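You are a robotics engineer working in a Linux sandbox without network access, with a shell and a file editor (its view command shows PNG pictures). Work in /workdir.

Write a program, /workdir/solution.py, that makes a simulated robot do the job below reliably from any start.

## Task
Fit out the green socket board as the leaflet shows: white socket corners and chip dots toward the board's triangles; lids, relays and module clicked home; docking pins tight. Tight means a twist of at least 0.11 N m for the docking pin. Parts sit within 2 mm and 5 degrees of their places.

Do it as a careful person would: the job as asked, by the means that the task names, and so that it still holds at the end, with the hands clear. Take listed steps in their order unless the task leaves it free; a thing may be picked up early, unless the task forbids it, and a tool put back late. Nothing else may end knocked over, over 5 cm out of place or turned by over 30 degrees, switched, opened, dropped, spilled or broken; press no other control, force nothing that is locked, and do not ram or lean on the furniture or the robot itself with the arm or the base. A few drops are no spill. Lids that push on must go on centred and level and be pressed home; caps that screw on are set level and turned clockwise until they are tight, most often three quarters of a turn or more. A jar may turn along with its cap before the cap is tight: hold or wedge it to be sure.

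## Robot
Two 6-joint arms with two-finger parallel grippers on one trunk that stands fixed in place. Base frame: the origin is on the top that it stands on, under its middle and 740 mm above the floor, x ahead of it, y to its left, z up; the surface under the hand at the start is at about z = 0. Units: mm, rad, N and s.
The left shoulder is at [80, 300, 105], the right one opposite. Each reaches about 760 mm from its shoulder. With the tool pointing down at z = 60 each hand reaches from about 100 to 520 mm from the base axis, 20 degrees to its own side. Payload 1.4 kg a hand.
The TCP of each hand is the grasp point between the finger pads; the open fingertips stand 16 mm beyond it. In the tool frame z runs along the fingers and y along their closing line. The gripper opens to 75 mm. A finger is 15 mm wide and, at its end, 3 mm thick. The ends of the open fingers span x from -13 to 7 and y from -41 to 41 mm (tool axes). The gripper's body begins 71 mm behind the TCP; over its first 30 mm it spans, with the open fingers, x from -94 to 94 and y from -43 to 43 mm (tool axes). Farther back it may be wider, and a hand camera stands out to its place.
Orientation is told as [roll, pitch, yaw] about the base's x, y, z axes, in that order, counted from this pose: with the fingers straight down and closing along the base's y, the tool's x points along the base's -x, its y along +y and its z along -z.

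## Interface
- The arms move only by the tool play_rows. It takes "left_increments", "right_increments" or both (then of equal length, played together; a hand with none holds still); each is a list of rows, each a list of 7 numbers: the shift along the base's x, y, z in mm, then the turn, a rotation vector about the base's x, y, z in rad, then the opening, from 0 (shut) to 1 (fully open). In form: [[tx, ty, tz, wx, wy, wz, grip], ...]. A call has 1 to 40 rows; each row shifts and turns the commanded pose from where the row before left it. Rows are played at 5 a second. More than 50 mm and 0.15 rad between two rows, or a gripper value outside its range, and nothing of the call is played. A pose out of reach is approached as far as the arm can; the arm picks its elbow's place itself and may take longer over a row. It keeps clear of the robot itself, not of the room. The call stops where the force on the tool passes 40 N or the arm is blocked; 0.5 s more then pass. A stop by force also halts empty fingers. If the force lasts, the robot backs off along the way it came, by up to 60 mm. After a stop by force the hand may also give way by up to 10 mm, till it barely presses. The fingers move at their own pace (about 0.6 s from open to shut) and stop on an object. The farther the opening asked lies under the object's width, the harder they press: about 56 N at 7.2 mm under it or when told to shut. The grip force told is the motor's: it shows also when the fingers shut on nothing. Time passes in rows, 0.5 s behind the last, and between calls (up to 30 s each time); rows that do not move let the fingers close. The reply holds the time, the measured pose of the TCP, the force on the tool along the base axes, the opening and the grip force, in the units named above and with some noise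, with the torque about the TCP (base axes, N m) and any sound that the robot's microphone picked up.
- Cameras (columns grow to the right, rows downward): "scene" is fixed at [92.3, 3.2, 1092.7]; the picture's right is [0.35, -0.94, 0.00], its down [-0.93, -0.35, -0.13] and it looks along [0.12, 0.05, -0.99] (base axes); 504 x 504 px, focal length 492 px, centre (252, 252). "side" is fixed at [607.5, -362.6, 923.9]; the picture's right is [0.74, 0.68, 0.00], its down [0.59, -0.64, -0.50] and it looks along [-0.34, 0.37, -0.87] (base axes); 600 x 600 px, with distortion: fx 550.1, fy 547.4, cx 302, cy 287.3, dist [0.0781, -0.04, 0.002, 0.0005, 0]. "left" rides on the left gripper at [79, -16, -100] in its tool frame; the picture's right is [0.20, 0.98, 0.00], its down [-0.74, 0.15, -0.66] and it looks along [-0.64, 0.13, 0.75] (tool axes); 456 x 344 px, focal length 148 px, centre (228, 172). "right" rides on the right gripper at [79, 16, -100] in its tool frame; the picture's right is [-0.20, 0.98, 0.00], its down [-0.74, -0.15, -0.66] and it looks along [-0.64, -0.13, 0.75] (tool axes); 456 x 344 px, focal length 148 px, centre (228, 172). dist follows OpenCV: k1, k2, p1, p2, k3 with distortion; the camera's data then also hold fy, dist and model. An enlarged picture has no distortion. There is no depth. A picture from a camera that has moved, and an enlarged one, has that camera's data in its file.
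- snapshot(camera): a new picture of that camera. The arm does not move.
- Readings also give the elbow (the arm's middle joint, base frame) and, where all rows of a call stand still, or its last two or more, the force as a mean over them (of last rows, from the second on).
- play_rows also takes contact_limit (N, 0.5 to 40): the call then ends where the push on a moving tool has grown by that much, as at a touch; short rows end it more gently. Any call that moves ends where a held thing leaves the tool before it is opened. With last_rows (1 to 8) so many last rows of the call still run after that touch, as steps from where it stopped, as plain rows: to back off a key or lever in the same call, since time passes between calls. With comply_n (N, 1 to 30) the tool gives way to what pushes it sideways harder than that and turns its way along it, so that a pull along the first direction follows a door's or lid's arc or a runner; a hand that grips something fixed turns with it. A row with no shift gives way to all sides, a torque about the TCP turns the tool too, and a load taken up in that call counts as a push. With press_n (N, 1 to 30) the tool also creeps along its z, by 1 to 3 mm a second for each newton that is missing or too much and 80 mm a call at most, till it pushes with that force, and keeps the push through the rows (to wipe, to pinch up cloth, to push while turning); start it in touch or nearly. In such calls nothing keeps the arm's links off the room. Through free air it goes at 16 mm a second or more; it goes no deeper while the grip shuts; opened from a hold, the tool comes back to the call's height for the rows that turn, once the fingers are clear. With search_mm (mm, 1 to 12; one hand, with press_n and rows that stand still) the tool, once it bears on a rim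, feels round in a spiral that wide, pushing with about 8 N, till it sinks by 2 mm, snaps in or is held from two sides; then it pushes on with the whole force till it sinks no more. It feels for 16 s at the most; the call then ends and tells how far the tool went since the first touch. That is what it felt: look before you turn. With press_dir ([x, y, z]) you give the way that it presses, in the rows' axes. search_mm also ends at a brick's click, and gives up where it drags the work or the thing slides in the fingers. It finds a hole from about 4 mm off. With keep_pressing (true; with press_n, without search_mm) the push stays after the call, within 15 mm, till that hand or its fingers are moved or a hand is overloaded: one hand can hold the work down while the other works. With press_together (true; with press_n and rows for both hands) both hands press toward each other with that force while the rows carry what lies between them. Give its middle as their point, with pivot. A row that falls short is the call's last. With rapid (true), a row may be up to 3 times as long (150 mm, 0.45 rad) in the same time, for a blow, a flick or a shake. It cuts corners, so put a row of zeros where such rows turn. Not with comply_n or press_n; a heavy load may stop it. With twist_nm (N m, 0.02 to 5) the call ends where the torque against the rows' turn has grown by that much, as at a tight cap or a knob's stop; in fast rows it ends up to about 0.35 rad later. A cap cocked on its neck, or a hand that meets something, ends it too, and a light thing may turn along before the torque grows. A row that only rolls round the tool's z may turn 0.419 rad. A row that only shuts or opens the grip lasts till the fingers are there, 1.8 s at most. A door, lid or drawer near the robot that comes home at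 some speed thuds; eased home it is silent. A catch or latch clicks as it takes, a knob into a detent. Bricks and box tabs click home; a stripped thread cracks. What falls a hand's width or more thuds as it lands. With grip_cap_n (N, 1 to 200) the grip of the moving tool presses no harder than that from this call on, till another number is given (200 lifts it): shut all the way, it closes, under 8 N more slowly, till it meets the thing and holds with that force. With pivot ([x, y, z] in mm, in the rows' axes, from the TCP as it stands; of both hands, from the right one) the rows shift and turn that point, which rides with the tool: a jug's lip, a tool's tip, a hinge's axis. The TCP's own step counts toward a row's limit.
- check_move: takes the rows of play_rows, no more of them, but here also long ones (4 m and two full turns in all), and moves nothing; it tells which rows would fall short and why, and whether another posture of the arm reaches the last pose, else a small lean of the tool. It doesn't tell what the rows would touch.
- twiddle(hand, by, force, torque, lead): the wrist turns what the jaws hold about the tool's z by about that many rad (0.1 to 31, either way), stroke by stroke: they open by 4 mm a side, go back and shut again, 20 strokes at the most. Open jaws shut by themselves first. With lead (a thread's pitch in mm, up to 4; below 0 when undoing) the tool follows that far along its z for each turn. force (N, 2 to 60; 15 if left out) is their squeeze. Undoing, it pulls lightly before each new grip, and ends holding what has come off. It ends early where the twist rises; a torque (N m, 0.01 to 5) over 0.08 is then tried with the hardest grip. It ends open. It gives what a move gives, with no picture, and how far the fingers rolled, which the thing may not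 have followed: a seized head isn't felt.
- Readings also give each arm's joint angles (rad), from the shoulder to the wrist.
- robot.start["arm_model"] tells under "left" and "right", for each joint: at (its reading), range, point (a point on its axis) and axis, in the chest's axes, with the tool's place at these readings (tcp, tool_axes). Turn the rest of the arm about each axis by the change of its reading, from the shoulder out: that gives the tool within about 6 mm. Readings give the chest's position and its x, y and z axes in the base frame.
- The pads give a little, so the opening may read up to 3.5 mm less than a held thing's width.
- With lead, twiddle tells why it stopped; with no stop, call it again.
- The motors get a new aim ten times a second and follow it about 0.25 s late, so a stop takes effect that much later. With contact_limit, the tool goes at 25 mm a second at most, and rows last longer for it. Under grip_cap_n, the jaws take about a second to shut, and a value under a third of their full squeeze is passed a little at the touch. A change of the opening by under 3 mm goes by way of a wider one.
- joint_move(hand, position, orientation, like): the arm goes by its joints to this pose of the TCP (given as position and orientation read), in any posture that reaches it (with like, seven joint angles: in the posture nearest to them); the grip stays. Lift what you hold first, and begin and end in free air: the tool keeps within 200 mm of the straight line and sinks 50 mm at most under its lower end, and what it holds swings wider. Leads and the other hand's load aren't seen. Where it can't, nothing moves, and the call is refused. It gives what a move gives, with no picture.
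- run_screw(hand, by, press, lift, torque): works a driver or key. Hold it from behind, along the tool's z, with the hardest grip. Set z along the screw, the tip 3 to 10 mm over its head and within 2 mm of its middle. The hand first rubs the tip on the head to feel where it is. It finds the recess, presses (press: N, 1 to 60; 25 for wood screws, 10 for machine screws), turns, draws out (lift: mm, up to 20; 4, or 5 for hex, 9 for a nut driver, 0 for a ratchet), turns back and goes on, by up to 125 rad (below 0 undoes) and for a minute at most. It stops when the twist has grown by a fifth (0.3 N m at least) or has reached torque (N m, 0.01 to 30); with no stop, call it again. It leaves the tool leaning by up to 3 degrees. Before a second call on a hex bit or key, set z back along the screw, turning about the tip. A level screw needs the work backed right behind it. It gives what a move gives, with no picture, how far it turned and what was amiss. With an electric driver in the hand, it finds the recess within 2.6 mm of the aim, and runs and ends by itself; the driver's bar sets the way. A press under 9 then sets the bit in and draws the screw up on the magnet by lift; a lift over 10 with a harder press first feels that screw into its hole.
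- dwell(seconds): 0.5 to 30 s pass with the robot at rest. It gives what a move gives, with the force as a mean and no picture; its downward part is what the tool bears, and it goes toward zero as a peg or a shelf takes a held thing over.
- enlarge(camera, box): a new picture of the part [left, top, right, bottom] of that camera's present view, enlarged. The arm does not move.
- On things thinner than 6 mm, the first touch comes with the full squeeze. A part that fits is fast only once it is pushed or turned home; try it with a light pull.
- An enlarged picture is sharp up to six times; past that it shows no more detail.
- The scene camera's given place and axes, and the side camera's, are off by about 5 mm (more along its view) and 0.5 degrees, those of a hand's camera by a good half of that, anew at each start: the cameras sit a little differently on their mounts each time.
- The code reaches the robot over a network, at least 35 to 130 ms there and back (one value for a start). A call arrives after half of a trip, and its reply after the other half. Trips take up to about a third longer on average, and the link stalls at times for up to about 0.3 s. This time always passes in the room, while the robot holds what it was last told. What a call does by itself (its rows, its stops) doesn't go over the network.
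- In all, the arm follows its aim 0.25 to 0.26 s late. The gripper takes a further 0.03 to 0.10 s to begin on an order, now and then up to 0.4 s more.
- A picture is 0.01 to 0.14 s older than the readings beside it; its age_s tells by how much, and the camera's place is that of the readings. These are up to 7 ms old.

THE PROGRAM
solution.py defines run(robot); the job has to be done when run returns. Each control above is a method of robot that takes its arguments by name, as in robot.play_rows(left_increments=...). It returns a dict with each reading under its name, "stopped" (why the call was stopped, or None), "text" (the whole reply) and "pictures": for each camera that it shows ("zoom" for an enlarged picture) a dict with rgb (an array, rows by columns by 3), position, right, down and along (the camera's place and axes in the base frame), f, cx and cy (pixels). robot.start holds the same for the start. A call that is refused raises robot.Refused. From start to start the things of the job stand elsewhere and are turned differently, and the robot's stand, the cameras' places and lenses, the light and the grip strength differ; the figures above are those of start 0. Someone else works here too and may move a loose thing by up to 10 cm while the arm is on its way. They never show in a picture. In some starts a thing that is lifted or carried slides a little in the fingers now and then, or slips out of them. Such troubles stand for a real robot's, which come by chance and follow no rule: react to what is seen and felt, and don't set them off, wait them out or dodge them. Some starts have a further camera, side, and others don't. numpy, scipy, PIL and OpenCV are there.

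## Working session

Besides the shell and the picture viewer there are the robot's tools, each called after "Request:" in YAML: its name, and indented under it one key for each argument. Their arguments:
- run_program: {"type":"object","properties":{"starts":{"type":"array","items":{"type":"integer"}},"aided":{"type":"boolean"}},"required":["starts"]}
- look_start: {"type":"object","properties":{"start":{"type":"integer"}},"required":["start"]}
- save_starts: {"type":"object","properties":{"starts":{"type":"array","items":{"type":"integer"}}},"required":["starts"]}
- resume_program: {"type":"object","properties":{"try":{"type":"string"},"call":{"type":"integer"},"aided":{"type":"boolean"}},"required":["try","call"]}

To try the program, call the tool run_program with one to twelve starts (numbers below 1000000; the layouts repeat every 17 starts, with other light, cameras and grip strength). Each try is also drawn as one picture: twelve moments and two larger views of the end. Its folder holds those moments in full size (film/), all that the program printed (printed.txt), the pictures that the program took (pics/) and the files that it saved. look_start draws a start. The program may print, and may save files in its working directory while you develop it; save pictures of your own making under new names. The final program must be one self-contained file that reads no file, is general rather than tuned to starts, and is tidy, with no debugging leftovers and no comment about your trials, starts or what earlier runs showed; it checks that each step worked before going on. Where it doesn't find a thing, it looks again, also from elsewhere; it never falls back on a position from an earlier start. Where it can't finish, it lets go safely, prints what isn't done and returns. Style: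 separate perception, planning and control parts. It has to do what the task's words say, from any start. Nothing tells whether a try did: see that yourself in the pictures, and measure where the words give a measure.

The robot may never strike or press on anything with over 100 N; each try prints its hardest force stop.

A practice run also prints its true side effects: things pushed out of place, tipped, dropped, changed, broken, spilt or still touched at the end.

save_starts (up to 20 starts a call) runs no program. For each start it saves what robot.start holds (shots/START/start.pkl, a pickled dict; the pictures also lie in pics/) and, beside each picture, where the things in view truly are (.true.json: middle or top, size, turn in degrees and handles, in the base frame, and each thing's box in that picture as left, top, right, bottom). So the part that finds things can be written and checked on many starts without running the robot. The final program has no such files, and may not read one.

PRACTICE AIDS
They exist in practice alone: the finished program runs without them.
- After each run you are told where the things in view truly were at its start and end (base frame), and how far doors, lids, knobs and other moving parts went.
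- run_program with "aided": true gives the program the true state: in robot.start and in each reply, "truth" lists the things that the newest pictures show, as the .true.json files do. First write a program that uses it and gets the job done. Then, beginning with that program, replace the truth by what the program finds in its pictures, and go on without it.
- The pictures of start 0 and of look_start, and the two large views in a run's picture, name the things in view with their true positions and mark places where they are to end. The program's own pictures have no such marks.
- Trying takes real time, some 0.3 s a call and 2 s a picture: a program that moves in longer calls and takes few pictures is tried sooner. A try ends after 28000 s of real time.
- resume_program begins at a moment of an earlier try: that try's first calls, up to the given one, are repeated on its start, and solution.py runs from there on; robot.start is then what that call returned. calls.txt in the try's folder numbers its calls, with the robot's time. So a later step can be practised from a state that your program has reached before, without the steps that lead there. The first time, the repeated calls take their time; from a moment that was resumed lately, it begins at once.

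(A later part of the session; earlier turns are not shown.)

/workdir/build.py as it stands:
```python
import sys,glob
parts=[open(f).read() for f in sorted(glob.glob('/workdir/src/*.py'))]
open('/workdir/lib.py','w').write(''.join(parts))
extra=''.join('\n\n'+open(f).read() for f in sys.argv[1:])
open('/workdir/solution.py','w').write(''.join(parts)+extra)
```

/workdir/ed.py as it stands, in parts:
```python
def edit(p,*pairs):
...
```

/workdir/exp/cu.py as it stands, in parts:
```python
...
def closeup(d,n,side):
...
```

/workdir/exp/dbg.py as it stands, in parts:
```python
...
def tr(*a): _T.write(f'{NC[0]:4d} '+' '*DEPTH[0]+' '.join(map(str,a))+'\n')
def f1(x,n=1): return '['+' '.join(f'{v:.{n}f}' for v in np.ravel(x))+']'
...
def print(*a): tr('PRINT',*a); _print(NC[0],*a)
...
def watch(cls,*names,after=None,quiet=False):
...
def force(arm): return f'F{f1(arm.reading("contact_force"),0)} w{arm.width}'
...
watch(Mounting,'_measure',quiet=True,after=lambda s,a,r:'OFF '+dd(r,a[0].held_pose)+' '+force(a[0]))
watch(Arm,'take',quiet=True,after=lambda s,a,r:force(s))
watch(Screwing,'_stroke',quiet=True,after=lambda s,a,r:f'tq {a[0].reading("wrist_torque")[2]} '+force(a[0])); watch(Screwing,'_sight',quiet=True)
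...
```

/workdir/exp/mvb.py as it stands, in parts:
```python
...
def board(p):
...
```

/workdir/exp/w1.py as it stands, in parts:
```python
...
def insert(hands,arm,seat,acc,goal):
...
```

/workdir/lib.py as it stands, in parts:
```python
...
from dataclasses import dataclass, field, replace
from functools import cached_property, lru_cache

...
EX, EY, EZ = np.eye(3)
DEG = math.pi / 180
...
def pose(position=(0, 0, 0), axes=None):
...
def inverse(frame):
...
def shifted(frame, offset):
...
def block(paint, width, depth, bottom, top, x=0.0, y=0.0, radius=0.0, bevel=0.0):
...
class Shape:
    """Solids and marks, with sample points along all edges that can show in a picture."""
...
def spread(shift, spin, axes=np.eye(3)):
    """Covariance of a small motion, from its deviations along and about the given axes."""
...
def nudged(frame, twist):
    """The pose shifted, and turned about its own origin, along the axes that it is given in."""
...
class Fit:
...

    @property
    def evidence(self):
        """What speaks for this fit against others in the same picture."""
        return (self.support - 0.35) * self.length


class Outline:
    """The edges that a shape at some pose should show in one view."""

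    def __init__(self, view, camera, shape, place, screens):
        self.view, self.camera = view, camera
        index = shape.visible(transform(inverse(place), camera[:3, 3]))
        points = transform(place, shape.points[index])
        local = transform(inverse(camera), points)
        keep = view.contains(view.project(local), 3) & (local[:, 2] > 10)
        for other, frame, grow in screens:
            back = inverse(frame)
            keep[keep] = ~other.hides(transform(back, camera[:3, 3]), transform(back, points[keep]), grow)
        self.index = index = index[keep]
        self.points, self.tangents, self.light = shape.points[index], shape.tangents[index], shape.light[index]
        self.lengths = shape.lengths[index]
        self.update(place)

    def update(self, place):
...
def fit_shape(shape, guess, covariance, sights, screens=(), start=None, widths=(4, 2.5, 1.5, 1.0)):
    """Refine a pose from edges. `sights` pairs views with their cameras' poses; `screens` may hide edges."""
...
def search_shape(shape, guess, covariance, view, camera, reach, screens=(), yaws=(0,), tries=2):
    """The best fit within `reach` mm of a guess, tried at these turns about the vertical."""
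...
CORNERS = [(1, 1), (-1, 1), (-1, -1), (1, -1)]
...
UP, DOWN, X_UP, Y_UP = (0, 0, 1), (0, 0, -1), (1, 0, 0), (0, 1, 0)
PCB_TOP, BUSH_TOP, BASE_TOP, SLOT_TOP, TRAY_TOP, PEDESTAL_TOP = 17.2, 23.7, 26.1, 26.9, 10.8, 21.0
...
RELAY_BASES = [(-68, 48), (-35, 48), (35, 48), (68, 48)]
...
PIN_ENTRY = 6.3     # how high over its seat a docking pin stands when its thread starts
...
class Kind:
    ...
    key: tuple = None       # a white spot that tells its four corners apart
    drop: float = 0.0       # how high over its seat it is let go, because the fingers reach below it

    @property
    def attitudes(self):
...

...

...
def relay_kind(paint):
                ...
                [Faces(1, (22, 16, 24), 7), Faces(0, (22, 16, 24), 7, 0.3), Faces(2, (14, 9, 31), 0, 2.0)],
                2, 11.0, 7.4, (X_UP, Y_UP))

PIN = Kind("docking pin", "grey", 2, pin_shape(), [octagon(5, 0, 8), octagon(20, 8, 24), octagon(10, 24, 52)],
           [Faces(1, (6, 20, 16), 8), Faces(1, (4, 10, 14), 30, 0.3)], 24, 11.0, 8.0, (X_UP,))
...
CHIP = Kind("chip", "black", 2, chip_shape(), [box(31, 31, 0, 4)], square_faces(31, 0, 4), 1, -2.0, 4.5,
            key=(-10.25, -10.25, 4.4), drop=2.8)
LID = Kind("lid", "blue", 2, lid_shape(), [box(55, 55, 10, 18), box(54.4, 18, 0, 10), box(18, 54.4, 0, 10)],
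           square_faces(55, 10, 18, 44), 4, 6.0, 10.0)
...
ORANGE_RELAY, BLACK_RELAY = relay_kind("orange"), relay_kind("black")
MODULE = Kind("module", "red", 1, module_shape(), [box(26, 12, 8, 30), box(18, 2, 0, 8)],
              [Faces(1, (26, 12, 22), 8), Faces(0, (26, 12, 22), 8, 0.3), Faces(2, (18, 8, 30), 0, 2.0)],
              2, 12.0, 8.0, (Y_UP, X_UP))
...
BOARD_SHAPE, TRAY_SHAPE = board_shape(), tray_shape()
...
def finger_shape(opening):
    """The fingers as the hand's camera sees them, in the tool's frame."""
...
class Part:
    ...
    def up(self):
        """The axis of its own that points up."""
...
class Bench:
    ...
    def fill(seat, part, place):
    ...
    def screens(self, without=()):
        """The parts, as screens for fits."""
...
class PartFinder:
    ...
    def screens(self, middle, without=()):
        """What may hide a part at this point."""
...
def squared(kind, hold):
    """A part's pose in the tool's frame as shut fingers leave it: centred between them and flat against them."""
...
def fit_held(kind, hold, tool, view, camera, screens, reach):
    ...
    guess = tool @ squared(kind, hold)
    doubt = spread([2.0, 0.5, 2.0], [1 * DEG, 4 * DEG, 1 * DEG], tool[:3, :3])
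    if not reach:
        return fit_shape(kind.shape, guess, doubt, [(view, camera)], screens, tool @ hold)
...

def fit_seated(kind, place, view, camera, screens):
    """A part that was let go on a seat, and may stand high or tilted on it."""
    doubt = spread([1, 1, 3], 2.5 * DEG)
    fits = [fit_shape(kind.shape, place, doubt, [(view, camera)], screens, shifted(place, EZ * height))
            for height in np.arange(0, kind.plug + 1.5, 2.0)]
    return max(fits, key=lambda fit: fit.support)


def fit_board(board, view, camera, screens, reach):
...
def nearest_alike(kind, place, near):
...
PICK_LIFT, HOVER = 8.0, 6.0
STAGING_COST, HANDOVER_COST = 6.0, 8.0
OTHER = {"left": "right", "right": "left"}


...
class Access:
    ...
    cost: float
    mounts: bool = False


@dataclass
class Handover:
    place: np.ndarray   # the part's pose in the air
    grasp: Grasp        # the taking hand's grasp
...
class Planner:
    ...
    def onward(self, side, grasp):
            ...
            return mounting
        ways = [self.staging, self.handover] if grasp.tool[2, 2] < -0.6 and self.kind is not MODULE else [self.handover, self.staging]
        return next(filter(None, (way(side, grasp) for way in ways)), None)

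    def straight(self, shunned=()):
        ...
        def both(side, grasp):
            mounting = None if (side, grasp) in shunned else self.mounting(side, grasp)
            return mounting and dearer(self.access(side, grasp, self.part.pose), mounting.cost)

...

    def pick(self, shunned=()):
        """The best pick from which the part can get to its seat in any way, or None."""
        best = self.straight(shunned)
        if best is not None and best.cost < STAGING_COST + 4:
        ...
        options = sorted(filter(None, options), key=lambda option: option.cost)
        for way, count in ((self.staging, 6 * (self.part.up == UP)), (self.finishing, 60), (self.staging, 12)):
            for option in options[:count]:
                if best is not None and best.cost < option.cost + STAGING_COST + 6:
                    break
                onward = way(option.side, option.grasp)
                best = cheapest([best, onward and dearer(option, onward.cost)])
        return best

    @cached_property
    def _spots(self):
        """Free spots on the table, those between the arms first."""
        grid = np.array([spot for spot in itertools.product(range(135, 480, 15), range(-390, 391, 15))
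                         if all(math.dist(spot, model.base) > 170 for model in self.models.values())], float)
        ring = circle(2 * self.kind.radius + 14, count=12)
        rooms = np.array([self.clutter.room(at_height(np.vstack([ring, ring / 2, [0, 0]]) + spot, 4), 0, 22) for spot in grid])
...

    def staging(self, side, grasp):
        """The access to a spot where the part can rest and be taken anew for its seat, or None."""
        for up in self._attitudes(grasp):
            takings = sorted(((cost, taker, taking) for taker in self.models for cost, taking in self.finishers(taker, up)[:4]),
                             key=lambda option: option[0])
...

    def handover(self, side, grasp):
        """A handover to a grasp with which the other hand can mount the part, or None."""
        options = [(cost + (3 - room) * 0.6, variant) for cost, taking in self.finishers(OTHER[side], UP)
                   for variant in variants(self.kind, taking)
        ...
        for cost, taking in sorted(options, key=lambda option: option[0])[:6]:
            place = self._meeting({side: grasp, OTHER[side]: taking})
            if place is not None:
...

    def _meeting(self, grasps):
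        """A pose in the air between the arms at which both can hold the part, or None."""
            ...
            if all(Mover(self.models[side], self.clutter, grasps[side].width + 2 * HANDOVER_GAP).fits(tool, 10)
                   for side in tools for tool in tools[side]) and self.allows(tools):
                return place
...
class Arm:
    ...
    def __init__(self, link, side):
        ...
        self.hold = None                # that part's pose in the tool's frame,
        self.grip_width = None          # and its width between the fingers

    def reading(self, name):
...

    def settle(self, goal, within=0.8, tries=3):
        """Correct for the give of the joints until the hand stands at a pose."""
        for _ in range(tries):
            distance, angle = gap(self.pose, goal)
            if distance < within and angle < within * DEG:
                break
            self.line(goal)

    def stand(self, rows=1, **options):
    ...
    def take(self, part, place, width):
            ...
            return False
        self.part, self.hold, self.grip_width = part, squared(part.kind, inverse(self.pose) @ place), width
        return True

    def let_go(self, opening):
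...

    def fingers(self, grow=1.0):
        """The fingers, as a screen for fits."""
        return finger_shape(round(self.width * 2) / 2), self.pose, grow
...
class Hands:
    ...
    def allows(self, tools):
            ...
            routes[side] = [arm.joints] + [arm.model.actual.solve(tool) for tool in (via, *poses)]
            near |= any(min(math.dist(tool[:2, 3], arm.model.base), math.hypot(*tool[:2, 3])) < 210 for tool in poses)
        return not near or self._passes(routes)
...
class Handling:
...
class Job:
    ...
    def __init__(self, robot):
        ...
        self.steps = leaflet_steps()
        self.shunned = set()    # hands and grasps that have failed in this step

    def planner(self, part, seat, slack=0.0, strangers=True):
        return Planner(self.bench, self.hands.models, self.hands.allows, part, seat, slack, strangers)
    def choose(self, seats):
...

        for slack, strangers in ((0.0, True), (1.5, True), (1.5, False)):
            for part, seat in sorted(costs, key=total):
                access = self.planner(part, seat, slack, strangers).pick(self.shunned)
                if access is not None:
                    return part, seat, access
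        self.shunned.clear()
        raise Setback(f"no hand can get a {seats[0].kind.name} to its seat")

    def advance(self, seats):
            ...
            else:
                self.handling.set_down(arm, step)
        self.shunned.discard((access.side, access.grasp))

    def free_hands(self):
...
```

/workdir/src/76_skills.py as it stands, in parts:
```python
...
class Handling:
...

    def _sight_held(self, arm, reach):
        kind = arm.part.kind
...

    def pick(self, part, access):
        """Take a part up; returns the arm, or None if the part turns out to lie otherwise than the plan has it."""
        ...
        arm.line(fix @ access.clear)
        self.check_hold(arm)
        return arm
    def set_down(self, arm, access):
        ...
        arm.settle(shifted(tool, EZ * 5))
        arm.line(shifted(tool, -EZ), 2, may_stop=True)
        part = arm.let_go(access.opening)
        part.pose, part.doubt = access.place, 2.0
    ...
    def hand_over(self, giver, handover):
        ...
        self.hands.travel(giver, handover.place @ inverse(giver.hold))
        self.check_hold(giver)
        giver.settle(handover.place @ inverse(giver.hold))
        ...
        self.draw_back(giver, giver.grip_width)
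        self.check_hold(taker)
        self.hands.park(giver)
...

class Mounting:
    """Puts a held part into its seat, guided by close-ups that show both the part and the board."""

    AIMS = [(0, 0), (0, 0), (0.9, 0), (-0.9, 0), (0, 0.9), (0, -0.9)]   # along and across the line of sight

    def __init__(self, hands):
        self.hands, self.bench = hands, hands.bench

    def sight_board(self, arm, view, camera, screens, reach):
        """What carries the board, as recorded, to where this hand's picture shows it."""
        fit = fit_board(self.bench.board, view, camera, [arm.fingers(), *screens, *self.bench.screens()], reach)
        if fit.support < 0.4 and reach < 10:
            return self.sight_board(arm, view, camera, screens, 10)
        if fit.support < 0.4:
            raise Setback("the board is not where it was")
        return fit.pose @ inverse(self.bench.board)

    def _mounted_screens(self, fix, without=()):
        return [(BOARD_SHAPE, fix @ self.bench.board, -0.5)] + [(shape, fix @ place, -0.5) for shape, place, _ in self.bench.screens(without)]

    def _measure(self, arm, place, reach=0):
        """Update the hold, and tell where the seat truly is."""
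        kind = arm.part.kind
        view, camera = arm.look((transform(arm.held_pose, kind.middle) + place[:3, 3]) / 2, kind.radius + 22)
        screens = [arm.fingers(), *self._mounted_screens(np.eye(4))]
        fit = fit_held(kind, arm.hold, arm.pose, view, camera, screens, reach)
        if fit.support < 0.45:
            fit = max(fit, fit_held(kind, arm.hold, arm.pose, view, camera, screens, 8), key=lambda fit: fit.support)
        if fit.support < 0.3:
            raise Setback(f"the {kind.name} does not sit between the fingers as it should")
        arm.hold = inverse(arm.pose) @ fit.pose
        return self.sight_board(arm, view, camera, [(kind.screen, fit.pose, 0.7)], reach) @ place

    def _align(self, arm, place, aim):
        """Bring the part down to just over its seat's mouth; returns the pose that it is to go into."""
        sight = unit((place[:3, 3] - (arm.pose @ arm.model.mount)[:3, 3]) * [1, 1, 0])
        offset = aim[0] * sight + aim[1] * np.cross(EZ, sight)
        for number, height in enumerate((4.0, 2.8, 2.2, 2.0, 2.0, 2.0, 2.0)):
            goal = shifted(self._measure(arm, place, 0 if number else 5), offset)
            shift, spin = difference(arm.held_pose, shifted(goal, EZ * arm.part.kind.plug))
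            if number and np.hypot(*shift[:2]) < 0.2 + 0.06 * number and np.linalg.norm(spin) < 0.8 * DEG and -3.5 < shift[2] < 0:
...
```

```bash
cd /workdir && cat > exp/t3.py <<'EOF'
import sys,re; sys.path.insert(0,'/workdir/exp')
from cu import *
def shape(paint,e,r=1.6,bev=.3):
    blades = [block("steel", 3, 1.15, -0.2, 7, 5.55 * a, 4.05 * b) for a, b in CORNERS]
    return Shape([block(paint, 22.15-2*e, 16.1-2*e, 7+e, 31.2-e, radius=r, bevel=bev), *blades])
for d in ('runs/021_start3','runs/021_start0'):
    L=open(d+'/trace.txt').read().split('\n'); last=None
    for i,l in enumerate(L):
        m=re.search(r' mount (left|right) (\w+) relay in K(\d) Acc\(\w+ w(\d+) gap\d lean(\d+)',l)
        if m: side,paint,K,w,lean=m.groups(); cnt=0
        if re.search(r' _insert (left|right) \w+ relay',l):
            cnt+=1
            if cnt>1: continue
            n=int(next(x for x in L[i:] if '_measure' in x).split()[0])
            if d[-1]=='0' and 1390<n<2260: continue
            b,v,cam,tool=closeup(d,n,side); kind=ORANGE_RELAY
            place=b.board@pose((*RELAY_BASES[int(K)-1],BASE_TOP-kind.plug)); fing=(finger_shape(int(w)-1),tool,1.0)
            rim=shifted(place,EZ*7.2)
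            fb=fit_board(b.board,v,cam,[fing,(kind.screen,rim,2.0),*b.screens()],5); fix=fb.pose@inverse(b.board); rim=fix@rim
            out=[]
            for e,r in ((0,1.6),(.1,1.6),(.2,1.6),(.1,2.2)):
                S=shape(paint,e,r); hold=inverse(tool)@rim
                f=search_shape(S,rim,spread([2.0,1.5,2.0],[1*DEG,4*DEG,1*DEG],tool[:3,:3]),v,cam,4,[fing])
                for _ in range(2): f=fit_shape(S,f.pose,spread([2.0,.5,2.0],[1*DEG,4*DEG,1*DEG],tool[:3,:3]),[(v,cam)],[fing])
                out.append('%5.1f(%.2f)'%(f.pose[2,3]-rim[2,3],f.support))
            print(d[-1],n,side,paint,K,'w',w,'lean',lean,'board dz %.1f'%(fix@place-place)[2,3],*out)
EOF
./py exp/t3.py
```

```text
3 869 right orange 3 w 16 lean 1 board dz -0.2  -2.6(0.74)  -1.7(0.72)  -0.7(0.70)  -1.5(0.68)
3 975 right orange 1 w 16 lean 16 board dz -0.4  -2.3(0.71)  -1.9(0.73)  -1.1(0.70)  -1.7(0.74)
3 1034 left black 2 w 16 lean 9 board dz -0.2  -2.4(0.52)  -1.5(0.50)  -0.6(0.51)  -0.8(0.52)
3 1242 right black 4 w 16 lean 1 board dz -0.4  -3.1(0.71)  -2.0(0.70)  -1.5(0.73)  -2.3(0.74)
3 1441 left black 2 w 16 lean 16 board dz -0.3  -2.1(0.48)  -1.3(0.49)  -0.5(0.51)  -1.0(0.50)
3 3110 left black 4 w 16 lean 32 board dz -0.2  -2.7(0.50)  -2.2(0.49)  -1.7(0.51)  -2.2(0.49)
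3 3252 right black 4 w 16 lean 1 board dz -0.2  -2.7(0.66)  -1.7(0.64)  -1.4(0.69)  -2.0(0.71)
3 3459 right black 4 w 16 lean 1 board dz -0.6  -3.4(0.70)  -2.5(0.70)  -1.5(0.71)  -2.2(0.72)
0 874 right orange 3 w 16 lean 16 board dz -1.0  -1.5(0.78)  -1.0(0.75)  -0.1(0.74)  -0.9(0.76)
0 1027 left orange 1 w 16 lean 2 board dz -0.3  -2.8(0.78)  -1.9(0.76)  -1.0(0.75)  -1.8(0.72)
0 1175 right orange 3 w 22 lean 16 board dz -1.1  -1.9(0.80)  -1.2(0.81)  -0.4(0.79)  -1.0(0.80)
0 1330 left orange 3 w 16 lean 9 board dz -0.7  -2.4(0.77)  -1.6(0.76)  -0.8(0.75)  -1.5(0.74)
0 2318 right black 4 w 16 lean 16 board dz 0.1  -2.0(0.78)  -1.3(0.78)  -0.6(0.78)  -1.1(0.78)
0 2456 left black 2 w 16 lean 1 board dz -0.2  -3.1(0.74)  -2.4(0.76)  -1.4(0.76)  -2.2(0.76)
```

```bash
cd /workdir && cat > /tmp/e1.py <<'EOF'
import sys; sys.path.insert(0,'/workdir')
from ed import edit
edit('70_',
('''        self.grip_width = None          # and its width between the fingers
''','''        self.grip_width = None          # its width between the fingers,
        self.range_error = 0.0          # and how much farther from the camera it looks than it is
'''),
('''    def settle(self, goal, within=0.8, tries=3):
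        """Correct for the give of the joints until the hand stands at a pose."""
        for _ in range(tries):
            distance, angle = gap(self.pose, goal)
            if distance < within and angle < within * DEG:
                break
            self.line(goal)
''','''    def settle(self, goal, within=1.0, tries=3):
        """Correct for the give of the joints until the hand stands at a pose. The wrist sticks in turns of a degree."""
        for _ in range(tries):
            shift, spin = difference(self.pose, goal)
            if np.linalg.norm(spin) > 1.5 * DEG:
                self.line(goal)
            elif np.linalg.norm(shift) > within:
                self.nudge(shift)

    def press(self, force, **options):
        """Push straight down with a force, then ease off."""
        down = self.rows([self.model.actual.solve(shifted(self.pose, -EZ))])[0][:3]
        self.stand(8, may_stop=True, press_n=force, press_dir=down, **options)
        self.ease()

    def ease(self):
        """Lift the commanded pose until the hand barely bears on anything."""
        for _ in range(3):
            if self.load > 7:
                self.nudge(EZ * self.load / 4, may_stop=True)
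'''),
('''    @property
    def grasp(self):
''','''    @property
    def load(self):
        """How hard the hand is pushed up."""
        return self.reading("contact_force")[2]

    @property
    def grasp(self):
'''),
('''        self.part, self.hold, self.grip_width = part, squared(part.kind, inverse(self.pose) @ place), width
''','''        self.part, self.hold, self.grip_width = part, squared(part.kind, inverse(self.pose) @ place), width
        self.range_error = part.kind.range_error
'''),
('''    def fingers(self, grow=1.0):
''','''    @property
    def sight(self):
        """The direction from the camera to the held part."""
        return unit(transform(self.held_pose, self.part.kind.middle) - (self.pose @ self.model.mount)[:3, 3])

    def update_hold(self, view, camera, screens, reaches):
        """Fit the held part in a close-up, searching ever wider; returns the pose in which it appears."""
        kind, error, fits = self.part.kind, self.sight * self.range_error, []
        for reach in reaches:
            if all(fit.support < 0.45 for fit in fits):
                fits.append(fit_held(kind, self.hold, shifted(self.pose, error), view, camera, [self.fingers(), *screens], reach))
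        best = max(fits, key=lambda fit: fit.support)
        if best.support < 0.33:
            raise Setback(f"the {kind.name} does not sit between the fingers as it should")
        self.hold = inverse(self.pose) @ shifted(best.pose, -error)
        return best.pose

    def check_hold(self):
        view, camera = self.look(transform(self.held_pose, self.part.kind.middle), self.part.kind.radius + 12)
        self.update_hold(view, camera, [], (5, 12))

    def fingers(self, grow=1.0):
'''))
edit('35_',
('''    drop: float = 0.0       # how high over its seat it is let go, because the fingers reach below it
''','''    drop: float = 0.0       # how high over its seat it is let go, because the fingers reach below it
    range_error: float = 0.0    # how much farther from the camera it looks between the fingers than it is
'''),
("2, 11.0, 7.4, (X_UP, Y_UP))","2, 11.0, 7.3, (X_UP, Y_UP), range_error=3.2)"),
)
edit('50_',
('''    doubt = spread([2.0, 0.5, 2.0], [1 * DEG, 4 * DEG, 1 * DEG], tool[:3, :3])
''','''    doubt = spread([2.0, 0.5, 2.0], [1 * DEG, (0.7 if kind is CHIP else 4) * DEG, 1 * DEG], tool[:3, :3])
'''),
('''def fit_seated(kind, place, view, camera, screens):
    """A part that was let go on a seat, and may stand high or tilted on it."""
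    doubt = spread([1, 1, 3], 2.5 * DEG)
    fits = [fit_shape(kind.shape, place, doubt, [(view, camera)], screens, shifted(place, EZ * height))
            for height in np.arange(0, kind.plug + 1.5, 2.0)]
    return max(fits, key=lambda fit: fit.support)
''','''def fit_seated(kind, place, view, camera, screens):
    """A part that was let go on a seat: flat in it, unless the picture shows clearly that it stands high or tilted."""
    sights = [(view, camera)]
    flat = fit_shape(kind.shape, place, spread([1, 1, 0.05], [0.05 * DEG, 0.05 * DEG, 2.5 * DEG]), sights, screens)
    free = max((fit_shape(kind.shape, place, spread([1, 1, 3], 2.5 * DEG), sights, screens, shifted(place, EZ * height))
                for height in np.arange(0, kind.plug + 1.5, 2.0)), key=lambda fit: fit.support)
    return flat if flat.support > free.support - 0.1 and gap(flat.pose, place)[0] < 1.7 else free
'''))
s=open('/workdir/src/76_skills.py').read()
a=s.index('    def _sight_held(self'); b=s.index('    def pick(self')
s=s[:a]+s[b:]
s=s.replace('self.check_hold(arm)','arm.check_hold()').replace('self.check_hold(giver)','giver.check_hold()').replace('self.check_hold(taker)','taker.check_hold()')
s=s.replace('''        arm.line(shifted(tool, -EZ), 2, may_stop=True)
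''','''        arm.nudge(-EZ * (arm.pose[2, 3] - tool[2, 3] + 3.5), 2, may_stop=True)
        arm.ease()
''')
s=s[:s.index('class Mounting:')]+'''class Mounting:
    """Puts a held part into its seat, guided by close-ups that show both the part and the board."""

    AIMS = [(0, 0), (0, 0), (0, 0), (0.9, 0), (-0.9, 0), (0, 0.9), (0, -0.9)]   # along and across the line of sight
    HEIGHTS = [4.5, 3.6, 3.0, 2.6, 2.4]     # over the seat's mouth, while the part is aligned
    PRESS, SEARCH = 26.0, 8.0

    def __init__(self, hands):
        self.hands, self.link, self.bench = hands, hands.link, hands.bench

    def sight_board(self, arm, view, camera, screens, reach):
        """What carries the board, as recorded, to where this hand's picture shows it."""
        fit = fit_board(self.bench.board, view, camera, [arm.fingers(), *screens, *self.bench.screens()], reach)
        if fit.support < 0.4 and reach < 10:
            return self.sight_board(arm, view, camera, screens, 10)
        if fit.support < 0.4:
            raise Setback("the board is not where it was")
        return fit.pose @ inverse(self.bench.board)

    def _mounted_screens(self, fix):
        bodies = [(BOARD_SHAPE, self.bench.board, 0.0), *self.bench.screens()]
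        return [(shape, fix @ place, -0.5) for shape, place, _ in bodies]

    def _measure(self, arm, place, reach=0):
        """Update the hold, and tell where the seat truly is."""
        kind = arm.part.kind
        view, camera = arm.look((transform(arm.held_pose, kind.middle) + place[:3, 3]) / 2, kind.radius + 22)
        seen = arm.update_hold(view, camera, self._mounted_screens(np.eye(4)), (reach, 8))
        return self.sight_board(arm, view, camera, [(kind.screen, seen, 0.7)], reach) @ place

    def _height(self, arm, place):
        goal = self._measure(arm, place)
        return arm.held_pose[2, 3] - goal[2, 3]

    def _align(self, arm, place, aim):
        """Bring the part down to just over its seat's mouth; returns the pose that it is to go into."""
        along = unit(arm.sight * [1, 1, 0])
        offset = aim[0] * along + aim[1] * np.cross(EZ, along)
        for number, height in enumerate(self.HEIGHTS):
            goal = shifted(self._measure(arm, place, 0 if number else 5), offset)
            shift, spin = difference(arm.held_pose, shifted(goal, EZ * (arm.part.kind.plug + height)))
            tilted, askew = np.hypot(*spin[:2]) > (1.6 if number else 0.6) * DEG, abs(spin[2]) > 0.7 * DEG
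            if number and np.hypot(*shift[:2]) < 0.4 + 0.1 * number and not tilted and not askew:
                break
            arm.line(nudged(arm.held_pose, np.append(shift, spin * [tilted, tilted, askew])) @ inverse(arm.hold), 3)
        return goal

    @staticmethod
    def _lower(arm, goal):
        """Go straight down until the part should bear on its seat."""
        shift = goal[:3, 3] - arm.held_pose[:3, 3]
        depth = 0.7 - shift[2] - (PIN_ENTRY - 1.5 if arm.part.kind is PIN else 0)
        depths = np.linspace(0.3, depth, math.ceil(depth / 1.5) + 1)
        arm.visit([shifted(arm.pose, [*shift[:2], -z]) for z in depths], may_stop=True)

    def _click_home(self, arm, goal, place, search):
        """Tells whether the part was heard to click. Where it has missed, the touch tells how far off it looked."""
        clicks, kind = self.link.clicks, arm.part.kind
        self._lower(arm, goal)
        if self.link.clicks == clicks:
            miss = self._height(arm, place) - kind.plug
            arm.press(self.PRESS, **search)
            if self.link.clicks == clicks and kind is not LID and -3 < miss < 3:
                correction = 0.7 * miss / arm.sight[2]
                arm.range_error += correction
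                arm.hold = inverse(arm.pose) @ shifted(arm.held_pose, -arm.sight * correction)
        return self.link.clicks > clicks

    def _slide_home(self, arm, goal, place, search):
        """Tells whether the part was seen to go into its seat."""
        kind = arm.part.kind
        inside = kind.plug - (0.8 if kind is PIN else 1.6 if kind is CHIP else 2.5)
        self._lower(arm, goal)
        height = self._height(arm, place)
        if height > inside and search and kind not in (PIN, CHIP):
            arm.press(self.PRESS / 2, **search)
            height = self._height(arm, place)
        if height < inside and kind is not PIN and arm.nudge(-EZ * 3, 1.5, may_stop=True):
            arm.nudge(EZ * 3, may_stop=True)
        return height < inside

    def _comes_free(self, arm, place):
        """Lift the part off its seat, unless a light pull shows that it is fast."""
        for pulls in range(1, 5):
            arm.nudge(EZ * 3.5, 2, may_stop=True)
            height = self._height(arm, place)
            if height > arm.part.kind.plug + 1:
                return True
            if height < arm.part.kind.plug - 3.5 and (arm.load < -8 or pulls == 4):
                arm.press(self.PRESS / 2)
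                return False
        return True

    def _insert(self, arm, seat, place):
        """Try until the part is in its seat; tells whether a click has confirmed that."""
        home = self._click_home if seat.clicks else self._slide_home
        for number, aim in enumerate(self.AIMS):
            if home(arm, self._align(arm, place, aim), place, {"search_mm": self.SEARCH} if number else {}):
                return seat.clicks
            if not self._comes_free(arm, place):
                return False
        raise Setback(f"the {seat.name} does not go in")

    def _check_seated(self, arm, part, seat, place):
        kind = seat.kind
        arm.stand()
        view, camera = arm.look(transform(place, kind.middle), kind.radius + 22)
        fix = self.sight_board(arm, view, camera, [(kind.screen, shifted(place, EZ * 2), 2.5)], 4)
        fit = fit_seated(kind, fix @ place, view, camera, [arm.fingers(), *self._mounted_screens(fix)])
        if fit.support < 0.35 or (gap(fit.pose, fix @ place) > np.array([2.2, 4 * DEG])).any():
            part.pose = inverse(fix) @ fit.pose
            raise Setback(f"the {seat.name} does not sit in its place")

    def mount(self, arm, seat, access):
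        place = shifted(access.place, -EZ * seat.kind.drop)
        self.hands.travel(arm, access.clear)
        arm.line(access.lifted, 8)
        arm.stand()
        clicked = self._insert(arm, seat, place)
        if seat.kind is PIN:
            return Screwing(self, arm, seat, place).run()
        arm.ease()
        part = arm.let_go(access.opening)
        part.pose = place
        try:
            if clicked:
                self.bench.fill(seat, part, place)
            Handling.leave(arm, access)
            if not clicked:
                self._check_seated(arm, part, seat, place)
                self.bench.fill(seat, part, place)
        finally:
            self.bench.parts.append(part)
'''
open('/workdir/src/76_skills.py','w').write(s)
EOF
python3 /tmp/e1.py; cat ed.py; sed -n 1,59p src/10_geometry.py | grep -n "^def\|^[A-Z]"
```

```text
def edit(p,*pairs):
    p=p if '/' in p else __import__('glob').glob('/workdir/src/'+p+'*')[0]
    s=open(p).read()
    for a,b in pairs:
        assert s.count(a)==1,(p,a,s.count(a))
        s=s.replace(a,b)
    open(p,'w').write(s)
7:EX, EY, EZ = np.eye(3)
8:DEG = math.pi / 180
9:TOOL_DOWN = np.diag([-1.0, 1.0, -1.0])
12:def rotation(vector):
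16:def rotation_vector(matrix):
20:def pose(position=(0, 0, 0), axes=None):
28:def turn(axis, angle):
32:def flat_pose(x, y, z, yaw):
36:def inverse(frame):
40:def transform(frame, points):
44:def shifted(frame, offset):
48:def yaw_of(frame):
52:def unit(vector):
57:def nearest_axis(direction):
```

```bash
cd /workdir && cat > /tmp/e2.py <<'EOF'
import sys; sys.path.insert(0,'/workdir')
from ed import edit
edit('76_',
('''    def _insert(self, arm, seat, place):''','''    def _insert(self, arm, seat, place, clear):'''),
('''                return False
        raise Setback(f"the {seat.name} does not go in")''','''                return False
        arm.line(clear)
        raise Setback(f"the {seat.name} does not go in")'''),
("self._insert(arm, seat, place)\n","self._insert(arm, seat, place, access.clear)\n"))
edit('50_',
('''    """A part that rests within `reach` mm of a pose."""
    doubt = spread([reach / 2, reach / 2, 1.0], [0.4 * DEG, 0.4 * DEG, 5 * DEG])
''','''    """A part that rests within `reach` mm of a pose. Where it might lie on a side, its known height helps to tell."""
    doubt = spread([reach / 2, reach / 2, 0.2 if kind.sides else 1.0], [0.4 * DEG, 0.4 * DEG, 5 * DEG])
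'''))
edit('47_',("spread([10, 10, 1.5], [0.5 * DEG","spread([10, 10, 0.3], [0.5 * DEG"))
EOF
python3 /tmp/e2.py; python3 build.py exp/dbg.py; ./py exp/t1.py; grep -n "_measure" runs/021_start0/trace.txt | awk -F: '{split($2,a," "); if (a[1]>524 && a[1]<600) print $2}' | cut -c1-120
```

```text
(0, 0, 1) slide 0.60 coarse 0.54 score 0.41 merit 7.2 | fine 0.48 len 687 ev 88 [272.  -57.2  15.5] [0. 0. 1.] dz -0.2
(0, 0, 1) slide 0.54 coarse 0.54 score 0.41 merit 7.2 | fine 0.48 len 687 ev 89 [272.  -57.2  15.5] [0. 0. 1.] dz -0.2
(0, 0, 1) slide 0.37 coarse 0.43 score 0.07 merit 0.8 | fine 0.34 len 629 ev -3 [280.6 -74.8  15.7] [ 0. -0.  1.] dz -0.0
(1, 0, 0) slide 0.54 coarse 0.75 score 0.61 merit 10.1 | fine 0.63 len 605 ev 168 [274.5 -66.2  10.6] [-0.2  1.  -0. ] dz -0.5
(1, 0, 0) slide 0.45 coarse 0.75 score 0.59 merit 9.8 | fine 0.62 len 605 ev 166 [274.6 -66.2  10.6] [-0.2  1.  -0. ] dz -0.5
(1, 0, 0) slide 0.40 coarse 0.48 score 0.39 merit 7.8 | fine 0.40 len 863 ev 43 [273.3 -58.7  10.9] [ 0.2 -1.   0. ] dz -0.1
(0, 1, 0) slide 0.37 coarse 0.45 score 0.30 merit 5.1 | fine 0.34 len 633 ev -8 [272.8 -69.2   8. ] [-0.2  1.  -0. ] dz -0.0
(0, 1, 0) slide 0.35 coarse 0.30 score 0.18 merit 3.1 | fine 0.40 len 632 ev 29 [272.8 -70.    8. ] [-0.1  1.  -0. ] dz -0.0
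(0, 1, 0) slide 0.33 coarse 0.40 score 0.27 merit 5.4 | fine 0.29 len 902 ev -58 [277.  -60.9   8.1] [ 0.2 -1.   0. ] dz 0.1
(0, 0, -1) slide 0.41 coarse 0.51 score 0.43 merit 9.0 | fine 0.43 len 972 ev 80 [273.4 -61.7  15.7] [ 0.  0. -1.] dz 0.0
(0, 0, -1) slide 0.40 coarse 0.51 score 0.42 merit 8.9 | fine 0.43 len 972 ev 81 [273.4 -61.8  15.7] [ 0.  0. -1.] dz 0.0
(0, 0, -1) slide 0.30 coarse 0.29 score 0.16 merit 3.4 | fine 0.26 len 973 ev -92 [269.8 -58.9  15.6] [ 0. -0. -1.] dz -0.1
 530   = _measure [340.7 24.1 29.3] OFF [1.2 0.2 12.0][0.1 -0.4 -0.2] F[1 0 1] w29.8 
 532   = _measure [340.6 24.7 30.1] OFF [-0.3 -0.6 7.9][0.1 0.1 -0.1] F[6 6 1] w29.8 
 534   = _measure [341.0 23.7 29.0] OFF [-0.2 0.9 8.8][0.5 -0.0 -0.1] F[-5 -6 -0] w29.8 
 536   = _measure [341.0 23.7 29.0] OFF [-0.7 -0.2 7.2][-0.0 0.3 -0.1] F[-3 -2 -1] w29.8 
 538   = _measure [340.6 24.4 29.0] OFF [0.3 -0.0 6.5][-0.2 0.3 0.1] F[-3 -4 -2] w29.8 
 541    = _measure [340.4 24.4 28.5] OFF [0.0 -0.5 2.7][0.2 -0.1 -0.1] F[1 1 7] w29.8 
 579   = _measure [339.7 108.9 30.1] OFF [1.5 -0.4 10.2][1.9 0.0 0.2] F[-1 -0 1] w29.9 
 581   = _measure [340.5 109.6 30.1] OFF [-0.5 -0.9 6.6][0.0 0.0 0.2] F[3 -4 0] w29.9 
 583   = _measure [340.1 109.5 30.4] OFF [-0.1 -0.3 9.1][1.8 -0.1 -0.2] F[3 -4 -0] w29.9 
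 585   = _measure [340.6 109.6 30.1] OFF [-0.7 -0.1 5.6][-1.1 -0.2 -0.2] F[3 -3 -0] w29.9 
 587   = _measure [340.3 109.9 29.7] OFF [0.5 -0.9 6.8][-1.3 0.2 -0.0] F[-4 4 -1] w29.9 
 589   = _measure [339.1 108.2 29.9] OFF [1.4 1.6 7.3][-0.2 0.2 0.3] F[-2 1 1] w29.9 
 591   = _measure [339.4 108.2 29.7] OFF [-0.7 1.6 7.2][2.6 -0.1 0.4] F[2 -0 1] w29.9 
 595    = _measure [340.3 109.0 28.5] OFF [-0.6 -2.1 2.7][-2.1 0.2 -0.5] F[-1 0 11] w29.9 
```

```bash
cd /workdir && cat > /tmp/e3.py <<'EOF'
import sys; sys.path.insert(0,'/workdir')
from ed import edit
edit('50_',
('''    """A part that rests within `reach` mm of a pose. Where it might lie on a side, its known height helps to tell."""
    doubt = spread([reach / 2, reach / 2, 0.2 if kind.sides else 1.0], [0.4 * DEG, 0.4 * DEG, 5 * DEG])
''','''    """A part that rests within `reach` mm of a pose. Its height is known better than its size in the picture tells."""
    doubt = spread([reach / 2, reach / 2, 0.2], [0.4 * DEG, 0.4 * DEG, 5 * DEG])
'''))
edit('66_',
('''    mounts: bool = False

''','''    mounts: bool = False

    def moved(self, motion):
        return replace(self, **{name: motion @ getattr(self, name) for name in ("place", "tool", "lifted", "clear")})

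'''),
('''        ways = [self.staging, self.handover] if grasp.tool[2, 2] < -0.6 and self.kind is not MODULE else [self.handover, self.staging]
        return next(filter(None, (way(side, grasp) for way in ways)), None)
''','''        return (self.staging(side, grasp, upright=True) or self.handover(side, grasp, ask=True)
                or self.staging(side, grasp, upright=False))

    def taking(self, side, grasp):
        """The access to the part where it lies, or None. On its seat it is taken the way it was brought."""
        place = nearest_alike(self.kind, self.part.pose, self.goal)
        if (gap(place, self.goal) < np.array([self.kind.plug + 3, 20 * DEG])).all():
            mounting = self.mounting(side, grasp)
            return mounting and mounting.moved(place @ inverse(self.goal))
        return self.access(side, grasp, self.part.pose)
'''),
('''dearer(self.access(side, grasp, self.part.pose), mounting.cost)''','''dearer(self.taking(side, grasp), mounting.cost)'''),
('''    def pick(self, shunned=()):
        """The best pick from which the part can get to its seat in any way, or None."""
''','''    def pick(self, shunned=(), may_stage=True):
        """The best pick from which the part can get to its seat in any way, or None."""
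'''),
('''        for way, count in ((self.staging, 6 * (self.part.up == UP)), (self.finishing, 60), (self.staging, 12)):
            for option in options[:count]:
                if best is not None and best.cost < option.cost + STAGING_COST + 6:
                    break
                onward = way(option.side, option.grasp)
                best = cheapest([best, onward and dearer(option, onward.cost)])
        return best
''','''        steep = [option for option in options if UP in self._attitudes(option.grasp)]
        for way, tried, least in ((partial(self.staging, upright=True), steep[:6 * may_stage], STAGING_COST + 4),
                                  (self.handover, options[:60], HANDOVER_COST + 4),
                                  (partial(self.staging, upright=False), options[:12 * may_stage], STAGING_COST + HANDOVER_COST + 8)):
            for option in tried:
                if best is not None and best.cost < option.cost + least:
                    break
                onward = way(option.side, option.grasp)
                best = cheapest([best, onward and dearer(option, onward.cost)])
        return best
'''),
('''        grid = np.array([spot for spot in itertools.product(range(135, 480, 15), range(-390, 391, 15))
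                         if all(math.dist(spot, model.base) > 170 for model in self.models.values())], float)
''','''        body = [(0, 0)] + [model.base for model in self.models.values()]
        grid = np.array([spot for spot in itertools.product(range(135, 480, 15), range(-390, 391, 15))
                         if all(math.dist(spot, point) > GUARDED + 20 for point in body)], float)
'''),
('''STAGING_COST, HANDOVER_COST = 6.0, 8.0
''','''STAGING_COST, HANDOVER_COST = 6.0, 8.0
GUARDED = 180.0     # the robot may keep a hand out of places this near to its column or to an arm's foot
'''),
('''    def staging(self, side, grasp):
        """The access to a spot where the part can rest and be taken anew for its seat, or None."""
        for up in self._attitudes(grasp):
''','''    def staging(self, side, grasp, upright):
        """The access to a spot where the part can rest, upright or not, and be taken anew for its seat; or None."""
        for up in [up for up in self._attitudes(grasp) if (up == UP) == upright]:
'''),
('''    def handover(self, side, grasp):
        """A handover to a grasp with which the other hand can mount the part, or None."""
''','''    def handover(self, side, grasp, ask=False):
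        """A handover to a grasp with which the other hand can mount the part, or None. The robot is asked only if told."""
'''),
("place = self._meeting({side: grasp, OTHER[side]: taking})","place = self._meeting({side: grasp, OTHER[side]: taking}, ask)"),
("def _meeting(self, grasps):","def _meeting(self, grasps, ask):"),
("for tool in tools[side]) and self.allows(tools):","for tool in tools[side]) and (not ask or self.allows(tools)):"),
)
edit('00_',("cached_property, lru_cache","cached_property, lru_cache, partial"))
edit('72_',("< 210 for tool in poses","< GUARDED for tool in poses"))
edit('80_',
('''        self.shunned = set()    # hands and grasps that have failed in this step
''','''        self.shunned = set()    # hands and grasps that have failed in this step
        self.staged = False     # whether a part has been set down in this step to be taken anew
'''),
('''        for slack, strangers in ((0.0, True), (1.5, True), (1.5, False)):
            for part, seat in sorted(costs, key=total):
                access = self.planner(part, seat, slack, strangers).pick(self.shunned)
''','''        for may_stage, ease in itertools.product([False] * self.staged + [True], ((0.0, True), (1.5, True), (1.5, False))):
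            for part, seat in sorted(costs, key=total):
                access = self.planner(part, seat, *ease).pick(self.shunned, may_stage)
'''),
('''                self.handling.set_down(arm, step)
        self.shunned''','''                self.handling.set_down(arm, step)
                self.staged = True
        self.shunned'''),
('''        self.shunned.clear()
        for _ in range(self.TRIES):''','''        self.shunned, self.staged = set(), False
        for _ in range(self.TRIES):'''))
edit('/workdir/exp/dbg.py',
("watch(Arm,'take'","""watch(Mounting,'_click_home','_slide_home','_comes_free',quiet=True,after=lambda s,a,r:f're {a[0].range_error:.1f} '+force(a[0]))
watch(Arm,'press',quiet=True,after=lambda s,a,r:force(s))
_lg=Arm.let_go
def let_go(self,o):
    f=sys._getframe(1)
    if f.f_code.co_name=='mount':
        M=f.f_locals['self']; h=self.hold; g=M._measure(self,f.f_locals['place']); s_,r=difference(g,self.held_pose); al=unit(self.sight*[1,1,0])
        tr(f'SEATED {self.part.kind.name} along {s_@al:.1f} across {s_@np.cross(EZ,al):.1f} h {s_[2]:.1f} re {self.range_error:.1f} sz {self.sight[2]:.2f}',f1(r/DEG),force(self)); self.hold=h
    return _lg(self,o)
Arm.let_go=let_go
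_al=Hands.allows
def allows(self,tools):
    r=_al(self,tools)
    if not r: tr('refused',{s:f1(p[-1][:3,3],0) for s,p in tools.items()})
    return r
Hands.allows=allows
watch(Arm,'take'"""))
EOF
python3 /tmp/e3.py; echo "CFG={}" > cfg.py; python3 build.py exp/dbg.py; cat exp/plan3.py
```

```text
from tools import *
import sys,time
exec(open('exp/truthbench.py').read())
M={x:ArmModel(D0,x) for x in('left','right')}
def allows(tools):
    for side,ts in tools.items():
        for T in ts:
            r=np.linalg.norm(T[:2,3]-M[side].base); lean=-T[:2,2]@unit(T[:2,3]-M[side].base)
            if r<135-80*max(lean,0)+60*max(-lean,0) or np.linalg.norm(T[:2,3])<100: return False
    return True
def solve(b,part,seat,log):
    for hop in range(4):
        for sl in (0,1.5):
            P=Planner(b,M,allows,part,seat,sl); pk=P.pick()
            if pk: break
        if not pk: log.append('NONE'); return False
        log.append(f'{pk.side[0]}{"*"*(sl>0)}({pk.cost:.1f} lean{math.degrees(math.acos(-pk.tool[2,2])):.0f} gap{(pk.opening-pk.grasp.width)/2:.0f})'); side,g=pk.side,pk.grasp
        while True:
            st=Planner(b,M,allows,part,seat,1.0).onward(side,g)
            if st is None: log.append('STUCK'); return False
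            if isinstance(st,Handover): side,g=OTHER[side],st.grasp; log.append('hand')
            elif st.mounts: log.append(f'mount(lean{math.degrees(math.acos(-st.tool[2,2])):.0f} gap{(st.opening-g.width)/2:.0f})'); return True
            else: part.pose=st.place; log.append(f'stage{st.place[:2,3].round()}{nearest_axis(st.place[2,:3])}'); break
    return False
for s in map(int,sys.argv[1:]):
    b=truth_bench(s,truth(s)); t00=time.time()
    for step in leaflet_steps():
        left=list(step)
        while left:
            t0=time.time(); parts=b.loose(left[0].kind)
            C={(i,j):(lambda x:x.cost if x else 20)(Planner(b,M,allows,p,q).straight()) for i,p in enumerate(parts) for j,q in enumerate(left)}
            i,j=min(C,key=lambda k:(C[k]+C.get((1-k[0],1-k[1]),0),C[k])); part,seat=parts[i],left.pop(j); log=[]; at=part.middle.round()
            ok=solve(b,part,seat,log); part.pose=b.board@seat.place; part.mounted=True; part.doubt=0
            if len(log)>2 or not ok or time.time()-t0>8 or '*' in log[0]: print(s,part.kind.name,at[:2],' '.join(log),'%.0fs'%(time.time()-t0),flush=True)
    print(s,'total %.0fs'%(time.time()-t00),flush=True)
```

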